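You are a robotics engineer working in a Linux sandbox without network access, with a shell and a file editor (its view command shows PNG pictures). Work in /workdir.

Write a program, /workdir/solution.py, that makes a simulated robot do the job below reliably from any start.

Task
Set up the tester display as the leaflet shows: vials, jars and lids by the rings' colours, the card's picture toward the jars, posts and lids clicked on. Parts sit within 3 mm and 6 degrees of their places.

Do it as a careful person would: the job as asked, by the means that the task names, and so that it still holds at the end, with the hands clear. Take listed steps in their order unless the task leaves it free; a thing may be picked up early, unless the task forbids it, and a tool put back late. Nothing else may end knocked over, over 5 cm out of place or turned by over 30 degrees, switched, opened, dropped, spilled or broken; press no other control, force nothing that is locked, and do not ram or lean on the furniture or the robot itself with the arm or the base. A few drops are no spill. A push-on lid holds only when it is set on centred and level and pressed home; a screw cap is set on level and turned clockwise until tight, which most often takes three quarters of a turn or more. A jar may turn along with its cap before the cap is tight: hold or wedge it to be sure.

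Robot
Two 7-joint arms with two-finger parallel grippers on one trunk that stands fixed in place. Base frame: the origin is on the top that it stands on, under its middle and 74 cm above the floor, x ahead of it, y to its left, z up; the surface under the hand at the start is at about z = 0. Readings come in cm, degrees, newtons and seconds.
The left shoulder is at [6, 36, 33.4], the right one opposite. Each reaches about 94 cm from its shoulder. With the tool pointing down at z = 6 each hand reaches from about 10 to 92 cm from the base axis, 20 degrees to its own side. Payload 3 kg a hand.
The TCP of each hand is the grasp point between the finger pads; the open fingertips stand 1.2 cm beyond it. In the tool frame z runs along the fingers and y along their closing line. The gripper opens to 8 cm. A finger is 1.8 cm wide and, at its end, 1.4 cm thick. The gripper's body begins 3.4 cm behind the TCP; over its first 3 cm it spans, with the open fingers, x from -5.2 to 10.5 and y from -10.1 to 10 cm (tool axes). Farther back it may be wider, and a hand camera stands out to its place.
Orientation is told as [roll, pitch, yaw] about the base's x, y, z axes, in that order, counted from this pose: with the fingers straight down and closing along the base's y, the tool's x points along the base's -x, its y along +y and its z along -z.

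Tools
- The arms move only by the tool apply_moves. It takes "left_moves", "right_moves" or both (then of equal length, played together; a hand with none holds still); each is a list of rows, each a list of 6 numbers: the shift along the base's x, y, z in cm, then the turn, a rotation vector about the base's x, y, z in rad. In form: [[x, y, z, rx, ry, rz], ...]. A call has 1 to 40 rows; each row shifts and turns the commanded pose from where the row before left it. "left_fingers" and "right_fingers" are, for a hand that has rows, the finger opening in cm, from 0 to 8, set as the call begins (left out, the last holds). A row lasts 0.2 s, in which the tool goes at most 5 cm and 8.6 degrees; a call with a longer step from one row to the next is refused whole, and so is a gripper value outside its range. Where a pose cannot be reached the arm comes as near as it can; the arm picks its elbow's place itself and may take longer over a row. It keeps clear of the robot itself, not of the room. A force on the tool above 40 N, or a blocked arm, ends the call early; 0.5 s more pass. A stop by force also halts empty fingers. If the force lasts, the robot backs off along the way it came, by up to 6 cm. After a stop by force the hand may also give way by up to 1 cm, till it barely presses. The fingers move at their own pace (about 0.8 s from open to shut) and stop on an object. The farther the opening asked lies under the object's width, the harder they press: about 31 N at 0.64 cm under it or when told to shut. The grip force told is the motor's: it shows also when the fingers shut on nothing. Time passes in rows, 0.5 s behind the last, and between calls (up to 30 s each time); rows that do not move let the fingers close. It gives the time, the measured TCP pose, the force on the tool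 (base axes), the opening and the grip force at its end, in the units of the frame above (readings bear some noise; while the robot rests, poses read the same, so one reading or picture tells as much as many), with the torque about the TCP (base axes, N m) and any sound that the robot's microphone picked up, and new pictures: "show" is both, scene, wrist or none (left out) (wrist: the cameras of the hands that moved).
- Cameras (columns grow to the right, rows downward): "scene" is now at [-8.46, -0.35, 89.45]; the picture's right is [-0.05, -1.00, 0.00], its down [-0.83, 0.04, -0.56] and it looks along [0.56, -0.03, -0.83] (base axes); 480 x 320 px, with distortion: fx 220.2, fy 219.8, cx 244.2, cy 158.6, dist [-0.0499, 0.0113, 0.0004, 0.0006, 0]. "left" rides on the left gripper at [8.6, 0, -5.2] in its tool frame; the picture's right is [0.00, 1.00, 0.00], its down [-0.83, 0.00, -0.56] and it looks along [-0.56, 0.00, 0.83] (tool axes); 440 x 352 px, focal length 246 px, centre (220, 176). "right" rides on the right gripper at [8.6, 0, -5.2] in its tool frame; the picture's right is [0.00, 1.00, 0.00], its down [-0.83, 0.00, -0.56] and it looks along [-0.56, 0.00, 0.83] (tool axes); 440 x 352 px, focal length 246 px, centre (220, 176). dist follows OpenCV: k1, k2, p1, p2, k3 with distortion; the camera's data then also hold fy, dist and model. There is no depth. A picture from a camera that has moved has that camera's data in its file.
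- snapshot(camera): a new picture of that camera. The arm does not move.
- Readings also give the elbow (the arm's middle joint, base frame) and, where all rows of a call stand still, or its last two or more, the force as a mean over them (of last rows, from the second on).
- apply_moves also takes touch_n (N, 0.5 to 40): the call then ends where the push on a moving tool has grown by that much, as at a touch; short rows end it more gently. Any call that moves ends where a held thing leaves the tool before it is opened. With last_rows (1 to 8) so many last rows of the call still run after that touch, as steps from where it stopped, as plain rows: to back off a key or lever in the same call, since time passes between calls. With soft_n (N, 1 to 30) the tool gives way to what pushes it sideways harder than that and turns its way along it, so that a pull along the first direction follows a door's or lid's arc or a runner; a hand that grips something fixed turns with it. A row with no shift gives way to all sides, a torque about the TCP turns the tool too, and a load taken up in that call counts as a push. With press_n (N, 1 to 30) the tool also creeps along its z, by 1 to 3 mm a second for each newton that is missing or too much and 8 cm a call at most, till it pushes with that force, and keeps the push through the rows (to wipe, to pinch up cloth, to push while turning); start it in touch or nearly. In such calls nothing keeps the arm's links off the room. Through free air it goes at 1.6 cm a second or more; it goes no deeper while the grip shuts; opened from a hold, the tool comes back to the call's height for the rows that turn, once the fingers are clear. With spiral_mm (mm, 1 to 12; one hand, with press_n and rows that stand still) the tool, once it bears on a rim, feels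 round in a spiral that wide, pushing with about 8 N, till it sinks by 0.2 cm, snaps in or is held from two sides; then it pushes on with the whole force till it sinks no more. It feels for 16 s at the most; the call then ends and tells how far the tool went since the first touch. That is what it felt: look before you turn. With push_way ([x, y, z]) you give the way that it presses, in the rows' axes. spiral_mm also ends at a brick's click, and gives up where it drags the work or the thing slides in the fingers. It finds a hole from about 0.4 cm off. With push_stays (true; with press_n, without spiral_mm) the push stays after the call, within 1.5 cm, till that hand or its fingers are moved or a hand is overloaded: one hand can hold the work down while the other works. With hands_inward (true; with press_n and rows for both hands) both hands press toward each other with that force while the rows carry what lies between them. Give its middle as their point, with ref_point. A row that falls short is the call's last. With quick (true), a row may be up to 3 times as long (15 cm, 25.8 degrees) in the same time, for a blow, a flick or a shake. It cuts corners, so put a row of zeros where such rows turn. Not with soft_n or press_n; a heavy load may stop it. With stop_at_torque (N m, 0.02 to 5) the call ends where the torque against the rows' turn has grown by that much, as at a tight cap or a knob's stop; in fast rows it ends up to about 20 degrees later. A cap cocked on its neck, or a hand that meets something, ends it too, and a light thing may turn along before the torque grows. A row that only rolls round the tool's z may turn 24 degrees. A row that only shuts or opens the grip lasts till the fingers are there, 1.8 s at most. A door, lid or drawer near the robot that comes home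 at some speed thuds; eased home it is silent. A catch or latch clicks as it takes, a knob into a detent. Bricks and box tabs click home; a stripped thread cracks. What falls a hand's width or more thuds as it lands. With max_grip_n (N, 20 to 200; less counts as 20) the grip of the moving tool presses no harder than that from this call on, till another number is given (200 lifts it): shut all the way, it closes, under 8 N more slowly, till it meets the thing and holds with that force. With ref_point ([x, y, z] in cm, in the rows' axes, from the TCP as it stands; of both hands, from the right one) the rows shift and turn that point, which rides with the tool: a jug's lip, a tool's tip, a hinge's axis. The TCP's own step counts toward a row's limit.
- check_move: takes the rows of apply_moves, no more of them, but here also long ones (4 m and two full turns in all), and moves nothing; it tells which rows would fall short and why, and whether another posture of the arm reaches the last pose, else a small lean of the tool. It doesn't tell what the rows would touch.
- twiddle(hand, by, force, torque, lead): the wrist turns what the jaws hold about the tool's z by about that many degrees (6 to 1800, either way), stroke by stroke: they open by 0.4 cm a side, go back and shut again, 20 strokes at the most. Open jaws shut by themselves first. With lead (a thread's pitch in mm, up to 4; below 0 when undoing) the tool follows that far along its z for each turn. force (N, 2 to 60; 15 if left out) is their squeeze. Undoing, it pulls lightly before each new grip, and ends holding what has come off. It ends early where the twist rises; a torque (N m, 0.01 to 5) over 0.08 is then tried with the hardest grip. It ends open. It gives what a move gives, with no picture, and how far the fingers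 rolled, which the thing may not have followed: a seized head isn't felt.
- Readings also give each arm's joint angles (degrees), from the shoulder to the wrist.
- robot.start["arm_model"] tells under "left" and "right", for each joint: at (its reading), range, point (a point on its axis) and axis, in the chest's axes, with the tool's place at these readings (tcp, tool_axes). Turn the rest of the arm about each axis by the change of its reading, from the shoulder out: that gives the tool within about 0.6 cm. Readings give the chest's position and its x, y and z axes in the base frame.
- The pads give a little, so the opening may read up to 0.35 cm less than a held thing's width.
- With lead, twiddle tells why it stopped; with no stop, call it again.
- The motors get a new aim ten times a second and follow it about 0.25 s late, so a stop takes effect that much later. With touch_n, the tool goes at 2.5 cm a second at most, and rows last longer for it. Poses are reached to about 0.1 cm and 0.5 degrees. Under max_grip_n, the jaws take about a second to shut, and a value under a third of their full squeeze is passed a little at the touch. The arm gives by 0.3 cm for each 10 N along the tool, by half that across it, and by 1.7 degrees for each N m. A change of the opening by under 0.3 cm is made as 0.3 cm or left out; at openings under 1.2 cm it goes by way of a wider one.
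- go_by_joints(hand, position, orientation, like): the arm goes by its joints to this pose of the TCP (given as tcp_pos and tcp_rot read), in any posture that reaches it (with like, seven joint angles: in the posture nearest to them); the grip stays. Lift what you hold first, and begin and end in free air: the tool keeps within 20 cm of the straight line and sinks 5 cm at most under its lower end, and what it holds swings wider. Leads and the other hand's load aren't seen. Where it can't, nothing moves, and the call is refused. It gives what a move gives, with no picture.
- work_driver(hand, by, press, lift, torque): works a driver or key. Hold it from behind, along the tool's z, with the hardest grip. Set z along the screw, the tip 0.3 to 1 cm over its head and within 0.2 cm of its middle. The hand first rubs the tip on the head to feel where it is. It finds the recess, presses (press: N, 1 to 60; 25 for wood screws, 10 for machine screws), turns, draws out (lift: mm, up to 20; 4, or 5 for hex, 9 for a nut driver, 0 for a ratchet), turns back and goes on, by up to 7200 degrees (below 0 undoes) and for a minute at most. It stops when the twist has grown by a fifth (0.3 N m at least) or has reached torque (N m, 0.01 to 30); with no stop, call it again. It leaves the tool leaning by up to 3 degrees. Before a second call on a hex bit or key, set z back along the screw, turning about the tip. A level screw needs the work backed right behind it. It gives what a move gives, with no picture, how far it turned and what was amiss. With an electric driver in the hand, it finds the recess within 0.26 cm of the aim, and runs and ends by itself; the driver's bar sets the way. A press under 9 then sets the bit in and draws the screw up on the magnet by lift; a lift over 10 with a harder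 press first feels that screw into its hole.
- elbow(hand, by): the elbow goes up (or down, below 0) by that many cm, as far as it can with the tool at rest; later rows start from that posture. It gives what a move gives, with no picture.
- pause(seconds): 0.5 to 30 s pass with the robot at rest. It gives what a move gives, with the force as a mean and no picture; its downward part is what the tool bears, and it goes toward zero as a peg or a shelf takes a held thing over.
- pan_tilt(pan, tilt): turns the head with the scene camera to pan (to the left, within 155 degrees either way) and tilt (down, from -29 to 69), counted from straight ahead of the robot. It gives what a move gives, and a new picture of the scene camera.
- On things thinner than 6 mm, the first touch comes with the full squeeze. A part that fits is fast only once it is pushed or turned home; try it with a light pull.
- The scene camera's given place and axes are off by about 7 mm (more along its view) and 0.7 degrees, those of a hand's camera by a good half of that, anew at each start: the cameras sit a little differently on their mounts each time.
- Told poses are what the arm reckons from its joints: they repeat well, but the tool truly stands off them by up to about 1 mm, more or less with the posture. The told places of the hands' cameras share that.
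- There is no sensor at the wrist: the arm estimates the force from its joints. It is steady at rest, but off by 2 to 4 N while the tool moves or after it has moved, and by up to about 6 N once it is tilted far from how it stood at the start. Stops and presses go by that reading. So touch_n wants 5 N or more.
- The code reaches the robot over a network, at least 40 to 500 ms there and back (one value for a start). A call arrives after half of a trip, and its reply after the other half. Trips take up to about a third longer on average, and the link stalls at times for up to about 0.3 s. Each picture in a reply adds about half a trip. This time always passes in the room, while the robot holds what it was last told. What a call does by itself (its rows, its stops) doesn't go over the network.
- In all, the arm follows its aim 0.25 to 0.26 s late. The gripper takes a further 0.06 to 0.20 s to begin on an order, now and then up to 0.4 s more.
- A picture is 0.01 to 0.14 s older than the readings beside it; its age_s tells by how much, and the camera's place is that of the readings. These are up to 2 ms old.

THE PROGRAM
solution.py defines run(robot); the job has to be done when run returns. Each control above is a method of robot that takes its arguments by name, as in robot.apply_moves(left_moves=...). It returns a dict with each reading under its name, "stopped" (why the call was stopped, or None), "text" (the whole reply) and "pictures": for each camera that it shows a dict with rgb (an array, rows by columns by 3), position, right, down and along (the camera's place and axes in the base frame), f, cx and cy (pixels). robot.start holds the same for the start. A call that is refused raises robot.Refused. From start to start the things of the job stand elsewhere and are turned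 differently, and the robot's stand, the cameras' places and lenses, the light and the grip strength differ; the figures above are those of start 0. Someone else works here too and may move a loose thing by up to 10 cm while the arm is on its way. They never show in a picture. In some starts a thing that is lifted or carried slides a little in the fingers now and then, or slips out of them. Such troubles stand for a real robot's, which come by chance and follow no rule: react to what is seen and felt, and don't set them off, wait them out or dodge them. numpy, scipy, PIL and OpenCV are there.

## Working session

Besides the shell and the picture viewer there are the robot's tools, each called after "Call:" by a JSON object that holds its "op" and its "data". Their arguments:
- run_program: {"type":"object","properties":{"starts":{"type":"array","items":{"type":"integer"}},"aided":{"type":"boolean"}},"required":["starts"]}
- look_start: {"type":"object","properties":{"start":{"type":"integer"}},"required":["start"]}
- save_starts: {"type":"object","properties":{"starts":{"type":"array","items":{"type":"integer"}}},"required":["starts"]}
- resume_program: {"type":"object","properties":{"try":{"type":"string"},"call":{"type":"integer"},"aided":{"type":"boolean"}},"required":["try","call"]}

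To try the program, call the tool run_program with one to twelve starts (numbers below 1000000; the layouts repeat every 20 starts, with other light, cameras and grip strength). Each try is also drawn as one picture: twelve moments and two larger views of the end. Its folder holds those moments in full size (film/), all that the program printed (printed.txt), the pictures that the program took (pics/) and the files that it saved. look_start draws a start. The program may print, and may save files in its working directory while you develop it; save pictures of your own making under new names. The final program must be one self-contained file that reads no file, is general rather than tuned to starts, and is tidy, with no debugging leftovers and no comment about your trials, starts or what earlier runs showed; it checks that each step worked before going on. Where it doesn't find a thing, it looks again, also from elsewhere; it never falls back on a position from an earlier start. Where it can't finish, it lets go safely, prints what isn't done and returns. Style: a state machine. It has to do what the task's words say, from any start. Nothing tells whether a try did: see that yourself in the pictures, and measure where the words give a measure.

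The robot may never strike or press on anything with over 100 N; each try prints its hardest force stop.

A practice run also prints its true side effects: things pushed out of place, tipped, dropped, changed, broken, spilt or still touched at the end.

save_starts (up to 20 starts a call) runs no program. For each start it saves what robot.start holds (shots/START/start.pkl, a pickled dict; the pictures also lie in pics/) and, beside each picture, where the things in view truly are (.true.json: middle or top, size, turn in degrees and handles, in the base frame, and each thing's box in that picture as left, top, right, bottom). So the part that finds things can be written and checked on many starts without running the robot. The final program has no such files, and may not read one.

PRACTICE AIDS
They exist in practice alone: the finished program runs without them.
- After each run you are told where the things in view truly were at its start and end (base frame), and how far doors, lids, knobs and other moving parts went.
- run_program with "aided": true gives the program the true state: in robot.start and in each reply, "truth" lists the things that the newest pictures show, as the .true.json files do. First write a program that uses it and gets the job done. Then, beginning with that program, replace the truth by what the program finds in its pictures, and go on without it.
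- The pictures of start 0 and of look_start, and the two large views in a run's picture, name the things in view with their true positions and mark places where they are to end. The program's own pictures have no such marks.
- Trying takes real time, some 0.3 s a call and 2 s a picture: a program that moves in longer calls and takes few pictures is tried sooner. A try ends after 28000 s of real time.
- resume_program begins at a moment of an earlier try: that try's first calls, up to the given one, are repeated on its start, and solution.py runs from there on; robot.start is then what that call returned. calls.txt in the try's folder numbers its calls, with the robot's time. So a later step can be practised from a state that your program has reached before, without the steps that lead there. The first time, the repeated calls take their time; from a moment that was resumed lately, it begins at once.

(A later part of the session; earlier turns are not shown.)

```bash
cd /workdir/dev; sed -n 160,270p ../runs/021_start38/log.txt | cut -c1-260
```

```text
[ 73   164s r 160] == insert post 
[ 74   166s r 162]     apply r 1  [57.65, 4.96, 8.81] [-0.3, -47.4, 132.9] F [3.3, -2.2, 2.1] g 1.81 J [31, 47, -4, 88, 52, 71, -135] ez 48.87  
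[ 75   167s r 164]     apply r 1  [57.56, 4.99, 8.68] [-0.3, -47.4, 132.9] F [2.0, -2.2, 0.5] g 1.81 J [31, 47, -4, 89, 52, 71, -135] ez 48.89  
[ 76   170s r 168]     apply r 7 {'touch_n': 7.0} [57.57, 4.99, 7.52] [-0.3, -47.4, 132.9] F [4.0, -2.2, 3.4] g 1.81 J [31, 48, -4, 88, 52, 70, -136] ez 48.2 STOP stopped in row 7 (right hand): the force on the tool changed by as much as was asked; the command
[ 76   170s r 168] == press post h0.16 off [ 0.05 -0.01]
[ 77   172s r 172]     apply r 7 {'press_n': 17, 'push_way': [0, 0, -1]} [57.63, 4.99, 7.47] [0.0, -47.7, 132.7] F [-0.8, -3.6, 16.2] g 1.81 J [30, 49, -4, 88, 52, 71, -136] ez 47.99  
[ 78   174s r 176]     apply r 7 {'press_n': 28, 'push_way': [0, 0, -1]} [57.56, 5.01, 7.35] [-0.4, -47.6, 133.1] F [-6.5, -8.5, 26.1] g 1.81 J [30, 49, -4, 88, 52, 70, -136] ez 48.11  HEARD snap
[ 79   176s r 179]     apply r 4 {'press_n': 2, 'push_way': [0, 0, -1]} [57.54, 5.01, 7.35] [-0.4, -47.4, 133.0] F [3.9, -2.8, -1.2] g 1.81 J [30, 49, -3, 88, 52, 70, -136] ez 48.11  
[ 79   176s r 179] == release post h-0.01 off [0.03 0.02]
[ 80   178s r 180]     apply r 1 {'right_fingers': 2.4} [57.54, 5.01, 7.34] [-0.4, -47.4, 133.0] F [3.1, -3.4, 1.7] g 2.39 J [30, 49, -3, 88, 52, 70, -136] ez 48.11  
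[ 81   179s r 182]     apply r 5  [57.5, 4.96, 16.43] [-0.3, -47.4, 133.0] F [3.0, -2.0, 0.1] g 2.39 J [30, 39, -3, 91, 50, 74, -130] ez 52.79  
[ 81   179s r 182] == verify post h-0.02 off [0.03 0.02]
[ 82   179s r 182]     pic 19 right
[ 82   179s r 182]   match 19 plinth q0.97 v0.45 (47.21,5.82,-0.03) y-47.4 t0.2 d [ 0.02  0.02 -0.02]
[ 82   179s r 183]   match 19 post q0.86 v0.73 (57.15,5.53,1.36) y133.9 t0.3 d [-0.02  0.07 -0.04]
[ 82   179s r 183] == choose_part post 
[ 82   179s r 183]   plan post (19.20,26.95,0.35) y136.1 t4.3 None 0.7s
[ 82   179s r 183] == approach post 
[ 82   179s r 184]   plan post (19.20,26.95,0.35) y136.1 t4.3 None 0.6s
[ 82   179s r 184] == find_stopover post 
[ 83   183s r 187]     apply r 5  [57.56, 4.97, 34.06] [-0.3, -47.3, 132.9] F [2.9, -3.0, -0.3] g 2.39 J [29, 27, -4, 85, 46, 87, -118] ez 57.79  
[ 84   189s r 191]     go_by r 0  [25.92, 20.86, 33.99] [0.0, 17.9, 0.1] F [1.0, -2.1, -0.8] g 2.39 J [67, 13, -1, 99, 17, 76, 60] ez 62.2  
[ 85   190s r 192]     apply r 2 {'right_fingers': 8.0} [25.9, 20.86, 29.71] [0.0, 17.9, 0.3] F [1.5, -1.4, 3.5] g 7.98 J [67, 15, -1, 103, 18, 70, 58] ez 61.69  
[ 86   190s r 193]     pic 20 right
[ 86   190s r 193]   match 20 post q0.84 v1.00 (19.15,26.95,0.42) y135.6 t4.5 d [-0.05 -0.    0.07]
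[ 86   190s r 193]   plan post (19.17,26.94,0.41) y135.8 t4.4 None 0.6s
[ 86   190s r 194]   plan post (19.17,26.94,0.41) y135.8 t4.4 ('right', (6.0, 1.8, 0.0, 0.0, 0.0, 0.0, 0.0), 136, 133, np.float64(0.67)) 0.0s
[ 86   190s r 194]   plan post (19.17,26.94,0.41) y135.8 t4.4 ('right', (6.0, 1.8, 0.0, 0.0, 0.0, 0.0, 0.0), 166, 133, np.float64(0.74)) 0.0s
[ 86   190s r 194]   plan post (19.17,26.94,0.41) y135.8 t4.4 ('left', (6.0, 1.8, 0.0, 0.0, 0.0, 0.0, 0.0), -164, -47, np.float64(0.78)) 0.0s
[ 86   190s r 194]   plan post (19.17,26.94,0.41) y135.8 t4.4 ('left', (6.0, 1.8, 0.0, 0.0, 0.0, 0.0, 0.0), -134, -47, np.float64(0.71)) 0.0s
[ 86   190s r 194]   plan post (19.17,26.94,0.41) y135.8 t4.4 ('left', (6.0, 1.8, 0.0, 0.0, 0.0, 0.0, 0.0), -104, -47, np.float64(0.64)) 0.0s
[ 86   190s r 194]   plan post (19.17,26.94,0.41) y135.8 t4.4 ('left', (6.0, 1.8, 0.0, 0.0, 0.0, 0.0, 0.0), -74, -47, np.float64(0.6)) 0.0s
[ 86   190s r 194]   plan post (19.17,26.94,0.41) y135.8 t4.4 ('right', (6.0, 1.8, 0.0, 0.0, 0.0, 0.0, 0.0), 136, 133, np.float64(0.67)) 0.0s
[ 86   190s r 194]   plan post (19.17,26.94,0.41) y135.8 t4.4 ('right', (6.0, 1.8, 0.0, 0.0, 0.0, 0.0, 0.0), 166, 133, np.float64(0.74)) 0.0s
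[ 86   190s r 194]   plan post (19.17,26.94,0.41) y135.8 t4.4 ('left', (6.0, 1.8, 0.0, 0.0, 0.0, 0.0, 0.0), -164, -47, np.float64(0.78)) 0.0s
[ 86   190s r 194]   plan post (19.17,26.94,0.41) y135.8 t4.4 ('left', (6.0, 1.8, 0.0, 0.0, 0.0, 0.0, 0.0), -134, -47, np.float64(0.71)) 0.0s
[ 86   190s r 194]   plan post (19.17,26.94,0.41) y135.8 t4.4 ('left', (6.0, 1.8, 0.0, 0.0, 0.0, 0.0, 0.0), -104, -47, np.float64(0.64)) 0.0s
[ 86   190s r 194]   plan post (19.17,26.94,0.41) y135.8 t4.4 ('left', (6.0, 1.8, 0.0, 0.0, 0.0, 0.0, 0.0), -74, -47, np.float64(0.6)) 0.0s
[ 86   190s r 194]   plan post (19.17,26.94,0.41) y135.8 t4.4 ('right', (6.2, 1.8, 0.0, 0.0, 30, 0.0, 0.8), 136, 106, np.float64(1.85)) 0.5s
[ 86   190s r 195]   plan post (19.17,26.94,0.41) y135.8 t4.4 ('right', (6.2, 1.8, 0.0, 0.0, 30, 0.0, 0.8), 136, 106, np.float64(1.85)) 0.5s
[ 86   190s r 195]   plan post (19.17,26.94,0.41) y135.8 t4.4 ('right', (6.2, 1.8, 0.0, 0.0, 30, 0.0, 0.8), 136, 76, np.float64(1.86)) 0.5s
[ 86   190s r 196]   plan post (19.17,26.94,0.41) y135.8 t4.4 ('right', (6.2, 1.8, 0.0, 0.0, 30, 0.0, 0.8), 136, 76, np.float64(1.86)) 0.5s
[ 86   190s r 196]   plan post (19.17,26.94,0.41) y135.8 t4.4 ('right', (6.2, 1.8, 0.0, 0.0, 30, 0.0, 0.8), 136, 136, np.float64(1.79)) 0.4s
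[ 86   190s r 197]   plan post (19.17,26.94,0.41) y135.8 t4.4 ('right', (6.2, 1.8, 0.0, 0.0, 30, 0.0, 0.8), 136, 136, np.float64(1.79)) 0.4s
[ 86   190s r 197]   plan post (19.17,26.94,0.41) y135.8 t4.4 ('right', (6.2, 1.8, 0.0, 0.0, 30, 0.0, 0.8), 136, -134, np.float64(1.92)) 0.4s
[ 86   190s r 197]   plan post (19.17,26.94,0.41) y135.8 t4.4 ('right', (6.2, 1.8, 0.0, 0.0, 30, 0.0, 0.8), 136, -134, np.float64(1.92)) 0.5s
[ 86   190s r 198]   plan post (19.17,26.94,0.41) y135.8 t4.4 ('right', (6.2, 1.8, 0.0, 0.0, 30, 0.0, 0.8), 136, 166, np.float64(1.81)) 0.4s
[ 86   190s r 198]   plan post (19.17,26.94,0.41) y135.8 t4.4 ('right', (6.2, 1.8, 0.0, 0.0, 30, 0.0, 0.8), 136, 166, np.float64(1.81)) 0.4s
[ 86   190s r 199]   plan post (19.17,26.94,0.41) y135.8 t4.4 ('right', (6.2, 1.8, 0.0, 0.0, 30, 0.0, 0.8), 136, -164, np.float64(1.87)) 0.4s
[ 86   190s r 199]   plan post (19.17,26.94,0.41) y135.8 t4.4 ('right', (6.2, 1.8, 0.0, 0.0, 30, 0.0, 0.8), 136, -164, np.float64(1.87)) 0.5s
[ 86   190s r 199]   detour post 24 spots (30.49,-3.19,0.00) y105.8 t0.0 5.7s
[ 86   190s r 199] == approach post 
[ 86   190s r 200]   plan post (19.17,26.94,0.41) y135.8 t4.4 ('right', (6.2, 1.8, 0.0, 0.0, 30, 0.0, 0.8), 136, 106, np.float64(1.85)) 0.5s
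[ 87   199s r 205]     apply r 2  [25.92, 20.8, 34.01] [0.0, 17.9, 0.2] F [2.4, -1.7, -0.3] g 7.98 J [66, 13, 0, 99, 17, 76, 60] ez 62.32  
[ 88   202s r 208]     go_by r 0  [21.77, 24.41, 37.99] [22.5, -4.7, 69.0] F [3.2, -2.6, -0.3] g 7.98 J [68, 9, 2, 103, 24, 66, -10] ez 63.31  
[ 89   203s r 209]     apply r 13  [21.4, 24.71, 37.52] [19.5, -7.8, 76.1] F [3.2, -3.8, 2.6] g 7.98 J [68, 9, 2, 103, 22, 64, -16] ez 63.31  
[ 89   203s r 209]       TEXT 2.5, 103.2, 22.1, 63.7, -15.9] | right_elbow: [10.51, -23.71, 63.31] | right hand out of reach, approached as far as the arm can: row 2 (row 2: the arm would meet the other arm; short by 0.2 cm and 3.0 degrees) | right joints allo
[ 90   204s r 210]     apply r 12  [21.42, 24.71, 37.54] [19.5, -7.8, 76.0] F [3.2, -3.9, 2.6] g 7.98 J [68, 9, 2, 103, 22, 64, -16] ez 63.31  
[ 90   204s r 210]       TEXT 2.5, 103.2, 22.2, 63.7, -15.9] | right_elbow: [10.51, -23.71, 63.31] | right hand out of reach, approached as far as the arm can: row 1 (row 1: the arm would meet the other arm; short by 0.4 cm and 5.0 degrees) | right joints allo
[ 90   204s r 210] !! TROUBLE approach post the right hand does not reach its goal
[ 90   204s r 210] == recover post 
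[ 91   206s r 211]     apply r 1 {'right_fingers': 8.0} [21.42, 24.71, 37.53] [19.5, -7.8, 76.0] F [3.3, -3.8, 2.7] g 7.98 J [68, 9, 2, 103, 22, 64, -16] ez 63.31  
[ 91   206s r 211] == choose_part post 
[ 91   206s r 211]   plan post (19.17,26.94,0.41) y135.8 t4.4 None 0.7s
[ 91   206s r 211] == approach post 
[ 91   206s r 212]   plan post (19.17,26.94,0.41) y135.8 t4.4 None 0.7s
[ 91   206s r 212] == find_stopover post 
[ 92   209s r 214]     go_by r 0  [26.43, 19.89, 33.98] [0.1, 17.7, 59.9] F [2.0, 1.8, 0.4] g 7.98 J [70, 19, -1, 89, 3, 89, 8] ez 60.5  
[ 93   210s r 216]     apply r 2 {'right_fingers': 8.0} [26.44, 19.9, 29.7] [-0.1, 18.1, 59.8] F [1.8, -1.6, 2.4] g 7.98 J [70, 21, -1, 93, 3, 84, 8] ez 59.9  
[ 94   210s r 216]     pic 21 right
[ 94   210s r 217]   match 21 post q0.84 v1.00 (18.67,26.59,0.37) y134.5 t0.1 d [-0.51 -0.36 -0.04]
[ 94   210s r 217]   plan post (18.94,26.75,0.47) y135.4 t2.3 None 0.6s
[ 94   210s r 218]   plan post (18.94,26.75,0.47) y135.4 t2.3 ('left', (6.0, 1.8, 0, 0, 48, 0.35, 1.0), 135, -47, np.float64(2.73)) 0.6s
[ 94   210s r 218]   plan post (18.94,26.75,0.47) y135.4 t2.3 None 0.4s
[ 94   210s r 219]   plan post (18.94,26.75,0.47) y135.4 t2.3 ('left', (6.0, 2.6, 0, 90, -70, 0.72, 1.1), -75, 43, np.float64(3.53)) 0.3s
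[ 94   210s r 219]   plan post (18.94,26.75,0.47) y135.4 t2.3 ('left', (6.0, 2.6, 0, 90, 48, 0.72, 1.0), 135, -137, np.float64(2.09)) 0.3s
[ 94   210s r 219]   plan post (18.94,26.75,0.47) y135.4 t2.3 None 0.4s
[ 94   210s r 220]   plan post (18.94,26.75,0.47) y135.4 t2.3 ('left', (6.0, 1.8, 0, 0, 48, 0.35, 1.0), 105, -47, np.float64(4.76)) 0.3s
[ 94   210s r 220]   plan post (18.94,26.75,0.47) y135.4 t2.3 ('left', (6.0, 1.8, 0, 0, 48, 0.35, 1.0), 135, -47, np.float64(2.73)) 0.3s
[ 94   210s r 220]   plan post (18.94,26.75,0.47) y135.4 t2.3 None 0.4s
[ 94   210s r 220]   plan post (18.94,26.75,0.47) y135.4 t2.3 ('left', (6.0, 2.6, 0, 90, -70, 0.72, 1.1), -75, 43, np.float64(3.53)) 0.3s
[ 94   210s r 221]   plan post (18.94,26.75,0.47) y135.4 t2.3 ('left', (6.0, 2.6, 0, 90, 48, 0.72, 1.0), 135, -137, np.float64(2.09)) 0.3s
[ 94   210s r 221]   plan post (18.94,26.75,0.47) y135.4 t2.3 None 0.4s
[ 94   210s r 221]   plan post (18.94,26.75,0.47) y135.4 t2.3 ('left', (6.0, 1.8, 0, 0, 48, 0.35, 1.0), 105, -47, np.float64(4.76)) 0.3s
[ 94   210s r 222]   plan post (18.94,26.75,0.47) y135.4 t2.3 None 0.3s
[ 94   210s r 222]   plan post (18.94,26.75,0.47) y135.4 t2.3 None 0.3s
[ 94   210s r 222]   plan post (18.94,26.75,0.47) y135.4 t2.3 ('right', (6.2, 1.8, 0.0, 0.0, 30, 0.0, 0.8), 135, 135, np.float64(1.81)) 0.2s
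[ 94   210s r 223]   plan post (18.94,26.75,0.47) y135.4 t2.3 ('right', (6.2, 1.8, 0.0, 0.0, 30, 0.0, 0.8), 135, 135, np.float64(1.81)) 0.2s
[ 94   210s r 223]   detour post 13 spots (15.47,21.80,0.60) y-44.6 t0.0 5.3s
[ 94   210s r 223] == approach post 
[ 94   210s r 223]   plan post (18.94,26.75,0.47) y135.4 t2.3 ('right', (6.2, 1.8, 0.0, 0.0, 30, 0.0, 0.8), 135, 135, np.float64(1.81)) 0.2s
[ 95   218s r 228]     apply r 2  [26.39, 19.91, 34.0] [-0.1, 18.0, 59.8] F [0.2, -1.2, -1.3] g 7.98 J [69, 20, 0, 88, 3, 90, 9] ez 60.4  
[ 96   220s r 230]     go_by r 0  [20.88, 24.42, 37.96] [16.2, -7.1, 100.5] F [2.7, -1.1, 0.0] g 7.98 J [64, 13, 8, 96, 17, 74, -35] ez 62.49  
[ 97   222s r 231]     apply r 8  [20.46, 24.88, 37.24] [12.9, -11.6, 106.8] F [2.7, -0.9, 3.1] g 7.98 J [64, 11, 9, 100, 17, 68, -42] ez 62.89  
[ 97   222s r 231]       TEXT .1, 8.7, 99.8, 16.7, 68.0, -41.8] | right_elbow: [11.0, -22.79, 62.89] | right hand out of reach, approached as far as the arm can: row 3 (row 3: the arm would meet the other arm; short by 0.6 cm and 5.0 degrees) | right joints al
[ 98   223s r 232]     apply r 7  [20.47, 24.87, 37.2] [12.9, -11.6, 106.8] F [2.7, -1.0, 3.1] g 7.98 J [64, 11, 9, 100, 17, 68, -42] ez 62.8  
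[ 98   223s r 232]       TEXT 1.1, 8.6, 99.8, 16.7, 68.0, -41.7] | right_elbow: [11.01, -22.8, 62.8] | right hand out of reach, approached as far as the arm can: row 1 (row 1: the arm would meet the other arm; short by 0.6 cm and 5.0 degrees) | right joints al
[ 98   223s r 232] !! TROUBLE approach post the right hand does not reach its goal
[ 98   223s r 232] == recover post 
[ 99   224s r 233]     apply r 1 {'right_fingers': 8.0} [20.47, 24.87, 37.2] [12.9, -11.6, 106.8] F [2.6, -1.0, 3.1] g 7.98 J [64, 11, 9, 100, 17, 68, -42] ez 62.9  
[ 99   224s r 233] == choose_part post 
[ 99   224s r 234]   plan post (18.94,26.75,0.47) y135.4 t2.3 None 0.7s
[ 99   224s r 234] == approach post 
[ 99   224s r 234]   plan post (18.94,26.75,0.47) y135.4 t2.3 None 0.6s
[ 99   224s r 234] == find_stopover post 
[100   227s r 237]     go_by r 0  [27.77, 20.26, 33.98] [0.0, 17.9, 150.0] F [1.1, 0.0, -1.2] g 7.98 J [70, 12, 4, 102, -19, 72, -69] ez 62.7  
[101   228s r 238]     apply r 2 {'right_fingers': 8.0} [27.81, 20.17, 29.74] [-0.1, 17.9, 149.8] F [0.2, -2.7, 1.4] g 7.98 J [70, 14, 4, 106, -20, 66, -67] ez 62.2  
[102   228s r 238]     pic 22 right
[102   228s r 239]   match 22 post q0.88 v1.00 (18.64,26.46,0.54) y135.6 t0.4 d [-0.3  -0.29  0.07]
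[102   228s r 239]   plan post (18.87,26.64,0.60) y135.3 t1.6 None 0.6s
[102   228s r 239]   plan post (18.87,26.64,0.60) y135.3 t1.6 ('right', (6.0, 1.8, 0.0, 0.0, 0.0, 0.0, 0.0), 135, 133, np.float64(0.67)) 0.0s
```

```bash
cd /workdir/dev; ls ../runs/021_start38 | head -30; ls ../runs/021_start38/pics | head -60; sed -n 300,336p p7_job.py; sed -n 100,160p ../runs/021_start38/log.txt | cut -c1-220
```

```text
calls.txt
err.pkl
film
film.png
log.txt
pics
printed.txt
rec.pkl
solution.py
state_0037.pkl
state_0057.pkl
state_0082.pkl
state_0090.pkl
state_0091.pkl
state_0098.pkl
state_0099.pkl
state_0106.pkl
state_0107.pkl
state_0114.pkl
state_0115.pkl
state_0122.pkl
state_0123.pkl
state_0130.pkl
state_0131.pkl
state_0138.pkl
state_0139.pkl
state_0146.pkl
state_0147.pkl
000_left.json
000_left.png
000_right.json
000_right.png
000_scene.json
000_scene.png
006_scene.json
006_scene.png
010_left.json
010_left.png
015_left.json
015_left.png
020_left.json
020_left.png
025_left.json
025_left.png
032_right.json
032_right.png
037_right.json
037_right.png
042_right.json
042_right.png
047_right.json
047_right.png
051_scene.json
051_scene.png
054_right.json
054_right.png
059_right.json
059_right.png
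066_left.json
066_left.png
072_right.json
072_right.png
080_right.json
080_right.png
082_right.json
082_right.png
091_right.json
091_right.png
093_right.json
093_right.png
103_right.json
103_right.png
108_right.json
108_right.png
119_right.json
119_right.png
129_right.json
129_right.png
139_right.json
139_right.png
149_right.json
149_right.png
159_right.json
159_right.png
170_right.json
170_right.png
180_right.json
180_right.png
                arm.glide(pose, step=1.5, fingers=plan.opening)
            self.track_part(arm.view())
            shift = part.shape.separation(expected, part.pose)
            if shift > 2.5 and part.kind in ("riser", "card"):
                raise Trouble("it has been moved")
            if stage and shift < 0.4:
                return self.grasp
        raise Trouble("it does not stay in place")

    def grasp(self):
        """Goes down round the part, shuts the fingers, lifts it a little and checks that it is held."""
        arm, part, grip = self.arm, self.part, self.plan.grip
        rest = part.shape.nearest_alike(part.resting_pose(), self.plan.pick @ inverse(grip.pose))
        pick = rest @ grip.pose
        if arm.miss(raised(pick, arm.pose[2, 3])) > 0.25:
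            arm.glide(raised(pick, arm.aim[2, 3]))
        if arm.touch_down(pick, newtons=9, step=0.5) and arm.pose[2, 3] > pick[2, 3] + 0.6:
            raise Trouble("the fingers met something on the way down")
        arm.set_fingers(0)
        if not self.holds_part() or abs(arm.gap - grip.width) > 0.45:
            raise Trouble(f"the fingers shut to {arm.gap:.2f} cm, which is not its width")
        if part.kind == "card" and not part.dropped:
            self.world.fixtures.append((holder_shape(), rest))
        # The pads centre the part and square it up; its place along them stays as it was seen.
        off = twist_between(inverse(grip.pose), inverse(arm.pose) @ rest)
        arm.held, arm.hold = part, nudged(inverse(grip.pose), off * [1, 0, 1, 0, 1, 0])
        swing = 0.4 if tilt_of(rest) < 0.1 else 1.5
        part.believe(arm.pose @ arm.hold, covariance_of((0.1, 0.05, 0.15, 0.3, swing, 0.3), arm.pose[:3, :3]))
        self.plan.pick, part.clicked = arm.pose, False
        arm.glide(shifted(arm.aim, 3.0 * UP), step=1.0)
        self.check_hold()
        return self.carry if self.stopover is None else self.set_aside

    def set_aside(self):
        """Sets the part down at its stopover, where it is easier to take."""
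        place = plan_place(self.world, self.arm, self.part, self.stopover, self.arm.hold, self.plan.grip.width)[1]
        if place is None:
[ 47   102s r  94]   find 12 purple lid q0.99 v1.00 (26.39,7.08,0.27) y0.5 t0.6
[ 47   102s r  95]   find 12 post q0.87 v1.00 (19.20,26.95,0.35) y136.1 t4.3
[ 47   102s r  95]   find 12 post q0.83 v1.00 (10.57,18.34,0.52) y135.5 t3.7
[ 47   102s r  96]   find 12 pink vial q0.00 v0.00 
[ 47   102s r  96]   find 12 orange vial q0.00 v0.00 
[ 47   102s r  96]   find 12 orange jar q0.82 v1.00 (29.43,15.92,0.74) y-0.4 t1.7
[ 47   102s r  96]   find 12 purple jar q0.80 v1.00 (22.45,20.73,0.99) y0.4 t1.1
[ 48   110s r 101]     apply r 1  [22.03, 21.87, 34.01] [-0.1, 18.1, -0.1] F [0.4, -2.2, 0.1] g 8.0 J [67, 12, 2, 101, 17, 74, 64] ez 62.51  
[ 49   114s r 104]     go_by r 0  [42.03, -61.24, 42.0] [-0.1, 0.1, -34.9] F [2.8, 0.3, 1.7] g 8.0 J [-34, -22, -1, 128, 0, 73, 0] ez 65.81  
[ 50   117s r 107]     go_by l 0  [78.37, 21.79, 33.94] [0.0, 2.8, -0.1] F [-0.2, 0.8, 1.9] g 8.0 J [11, 40, 0, 57, 0, 85, 11] ez 52.1  
[ 51   118s r 108]     apply l 2 {'left_fingers': 8.0} [78.35, 21.82, 29.9] [0.0, 2.8, -0.1] F [-0.9, 0.1, 0.4] g 8.0 J [11, 40, 0, 64, 0, 79, 11] ez 52.21  
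[ 52   118s r 108]     pic 13 left
[ 52   118s r 109]   find 13 post q0.00 v0.00 
[ 52   118s r 110]   find 13 post q0.00 v0.00 
[ 52   118s r 110]   find 13 pink vial q0.00 v0.00 
[ 52   118s r 111]   find 13 orange vial q0.00 v0.00 
[ 52   118s r 111]   find 13 orange jar q0.00 v0.00 
[ 52   118s r 111]   find 13 purple jar q0.00 v0.00 
[ 53   122s r 114]     apply l 2  [78.36, 21.83, 33.93] [0.0, 2.8, -0.1] F [-0.9, -0.5, -1.1] g 8.0 J [11, 40, 0, 58, 0, 85, 11] ez 52.11  
[ 54   126s r 116]     go_by l 0  [42.01, 61.24, 41.97] [-0.2, 0.1, 34.7] F [0.5, -0.6, 0.2] g 8.0 J [-34, -22, -1, 128, 0, 73, 0] ez 65.79  
[ 55   130s r 120]     go_by r 0  [84.17, -14.13, 33.95] [0.1, 17.8, -179.8] F [0.2, -1.8, -1.2] g 8.0 J [16, 42, 1, 60, -6, 61, -161] ez 51.21  
[ 56   132s r 121]     apply r 1 {'right_fingers': 8.0} [84.16, -14.13, 31.29] [0.0, 17.9, -179.9] F [0.9, -1.4, 0.2] g 8.0 J [16, 43, 1, 63, -7, 57, -161] ez 51.09  
[ 57   132s r 122]     pic 14 right
[ 57   132s r 122]   find 14 post q0.00 v0.00 
[ 57   132s r 123]   find 14 post q0.00 v0.00 
[ 57   132s r 123]   find 14 pink vial q0.89 v1.00 (69.71,-14.65,0.21) y0.3 t1.2
[ 57   132s r 123]   find 14 orange jar q0.00 v0.00 
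[ 57   132s r 123]   find 14 purple jar q0.00 v0.00 
[ 57   132s r 123] == choose_part None 
[ 57   132s r 124]   plan post (19.20,26.95,0.35) y136.1 t4.3 ('right', (6.2, 1.8, 0.0, 0.0, 30, 0.0, 0.8), 136, 133, np.float64(2.28)) 0.7s
[ 57   132s r 125]   plan post (10.71,18.39,0.47) y135.1 t2.6 ('right', (6.0, 1.8, 0, 0, 43, 0.35, 1.2), 135, 133, np.float64(2.03)) 0.7s
[ 57   132s r 125] == approach post 
[ 57   132s r 125]   plan post (10.71,18.39,0.47) y135.1 t2.6 ('right', (6.0, 1.8, 0, 0, 43, 0.35, 1.2), 135, 133, np.float64(2.03)) 0.7s
[ 58   137s r 129]     apply r 1  [84.15, -14.13, 33.97] [0.0, 17.8, -179.9] F [0.7, -0.7, -0.8] g 8.0 J [16, 42, 1, 60, -7, 61, -161] ez 51.2  
[ 59   140s r 130]     go_by r 0  [49.81, 17.89, 37.98] [-22.2, -11.5, 164.4] F [4.2, -1.6, 1.1] g 8.0 J [45, 17, 2, 95, 23, 56, -126] ez 61.32  
[ 60   143s r 133]     apply r 10  [11.27, 18.26, 34.06] [3.1, -43.1, 132.9] F [5.1, -2.6, -0.6] g 8.0 J [58, -8, 18, 133, 59, 48, -97] ez 65.81  
[ 61   144s r 134]     apply r 4 {'right_fingers': 8.0} [11.33, 18.29, 18.47] [3.6, -42.9, 132.8] F [3.3, -2.9, 2.4] g 8.0 J [58, 10, 21, 135, 73, 34, -119] ez 63.11  
[ 62   144s r 135]     pic 15 right
[ 62   144s r 135]   match 15 post q0.65 v0.60 (11.01,18.57,0.57) y135.7 t1.2 d [0.29 0.18 0.1 ]
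[ 62   144s r 136]   find 15 post q0.00 v0.00 
[ 62   144s r 136]   plan post (10.93,18.53,0.57) y135.6 t1.6 ('right', (6.0, 1.8, 0, 0, 48, 0.35, 1.0), 136, 133, np.float64(2.01)) 0.3s
[ 63   148s r 138]     apply r 6 {'right_fingers': 3.1} [11.45, 18.33, 10.76] [-0.2, -47.8, 136.0] F [1.7, -3.5, 2.1] g 3.13 J [59, 22, 19, 132, 90, 33, -142] ez 59.81  
[ 64   148s r 139]     pic 16 right
[ 64   148s r 139]   match 16 post q0.85 v1.00 (11.12,18.69,0.62) y134.2 t0.3 d [0.19 0.16 0.05]
[ 64   148s r 139] == grasp post 
[ 65   151s r 141]     apply r 9 {'touch_n': 9} [11.54, 18.31, 6.56] [-0.1, -47.8, 135.5] F [2.2, -2.1, 1.5] g 3.13 J [59, 28, 19, 129, 94, 32, -149] ez 57.49  
[ 66   153s r 143]     apply r 1 {'right_fingers': 0.0} [11.54, 18.31, 6.57] [-0.1, -47.8, 135.5] F [2.2, -2.0, 1.4] g 1.81 J [59, 28, 19, 129, 94, 32, -149] ez 57.49  
[ 67   155s r 145]     apply r 4  [11.53, 18.31, 9.6] [-0.1, -47.7, 135.5] F [2.7, -3.2, -1.3] g 1.81 J [59, 24, 20, 131, 91, 32, -144] ez 59.2  
[ 67   155s r 145] == carry post 
[ 68   156s r 147]     apply r 1  [11.51, 18.29, 11.77] [-0.1, -47.7, 135.5] F [3.5, -1.7, 0.0] g 1.81 J [58, 20, 20, 132, 89, 33, -140] ez 60.3  
[ 69   160s r 153]     apply r 17  [57.63, 5.01, 11.85] [-0.3, -47.4, 132.9] F [2.2, -1.9, -0.2] g 1.81 J [31, 44, -5, 90, 52, 73, -134] ez 50.49  
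[ 70   162s r 155]     apply r 3 {'touch_n': 15} [57.57, 5.05, 10.85] [-0.3, -47.4, 132.9] F [1.5, -1.3, 0.3] g 1.81 J [31, 45, -5, 89, 52, 72, -134] ez 50.1  
[ 70   162s r 155] == align post 
[ 71   162s r 156]     pic 17 right
[ 71   162s r 156]   held post q0.85 v0.99 meas [-0.06 -0.03  0.06 -0.22 -1.34 -0.02] sd [0.1  0.07 0.1  0.67 0.84 0.65] used [-0.   -0.02 -0.   -0.06 -0.24  0.03]
[ 71   162s r 156]   match 17 plinth q0.94 v0.50 (47.22,5.77,-0.02) y-47.4 t0.2 d [ 0.12 -0.11 -0.01]
[ 72   164s r 159]     apply r 4 {'touch_n': 15} [57.63, 4.97, 9.23] [-0.3, -47.4, 132.9] F [2.5, -2.4, 0.2] g 1.81 J [31, 46, -4, 89, 52, 71, -135] ez 49.2  
[ 73   164s r 160]     pic 18 right
[ 73   164s r 160]   held post q0.82 v0.98 meas [-0.11 -0.04  0.12 -0.05 -0.98  0.02] sd [0.1  0.07 0.1  0.68 0.84 0.67] used [-0.03 -0.01  0.03 -0.02 -0.13  0.01]
[ 73   164s r 160]   match 18 plinth q0.87 v0.46 (47.19,5.80,-0.01) y-47.3 t0.1 d [-0.02  0.03  0.01]
[ 73   164s r 160] == insert post 
```

Call:
{"op": "look_start", "data": {"start": 38}}

```text
t: 0.0
left_tcp_pos: [50.16, 37.57, 28.37]
left_tcp_rot: [0.0, 0.0, 0.1]
left_wrist_force: [0.0, 0.0, 0.0]
left_wrist_torque: [0.0, 0.0, 0.0]
left_finger_gap: 8.0
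left_finger_force: 0.1
left_joint angles: [-3.0, -14.7, 1.0, 142.4, 0.3, 52.2, -2.2]
left_elbow: [6.01, 35.9, 66.1]
right_tcp_pos: [65.26, -19.93, 25.4]
right_tcp_rot: [0.0, 0.0, 0.1]
right_wrist_force: [0.0, 0.0, 0.0]
right_wrist_torque: [0.0, 0.0, 0.0]
right_finger_gap: 8.0
right_finger_force: 0.0
right_joint angles: [10.9, 15.8, 4.5, 109.6, -1.5, 54.7, 16.1]
right_elbow: [22.09, -32.19, 61.61]
chest position: [0.0, -0.02, 33.38]
chest axes: [[1.0, 0.0002, 0.0], [-0.0002, 1.0, 0.0], [0.0, 0.0, 1.0]]
head pan, tilt: [-3.8, 60.7]
pictures: runs/022_start38/pics/000_scene.png, runs/022_start38/pics/000_right.png, runs/022_start38/pics/000_left.png
```

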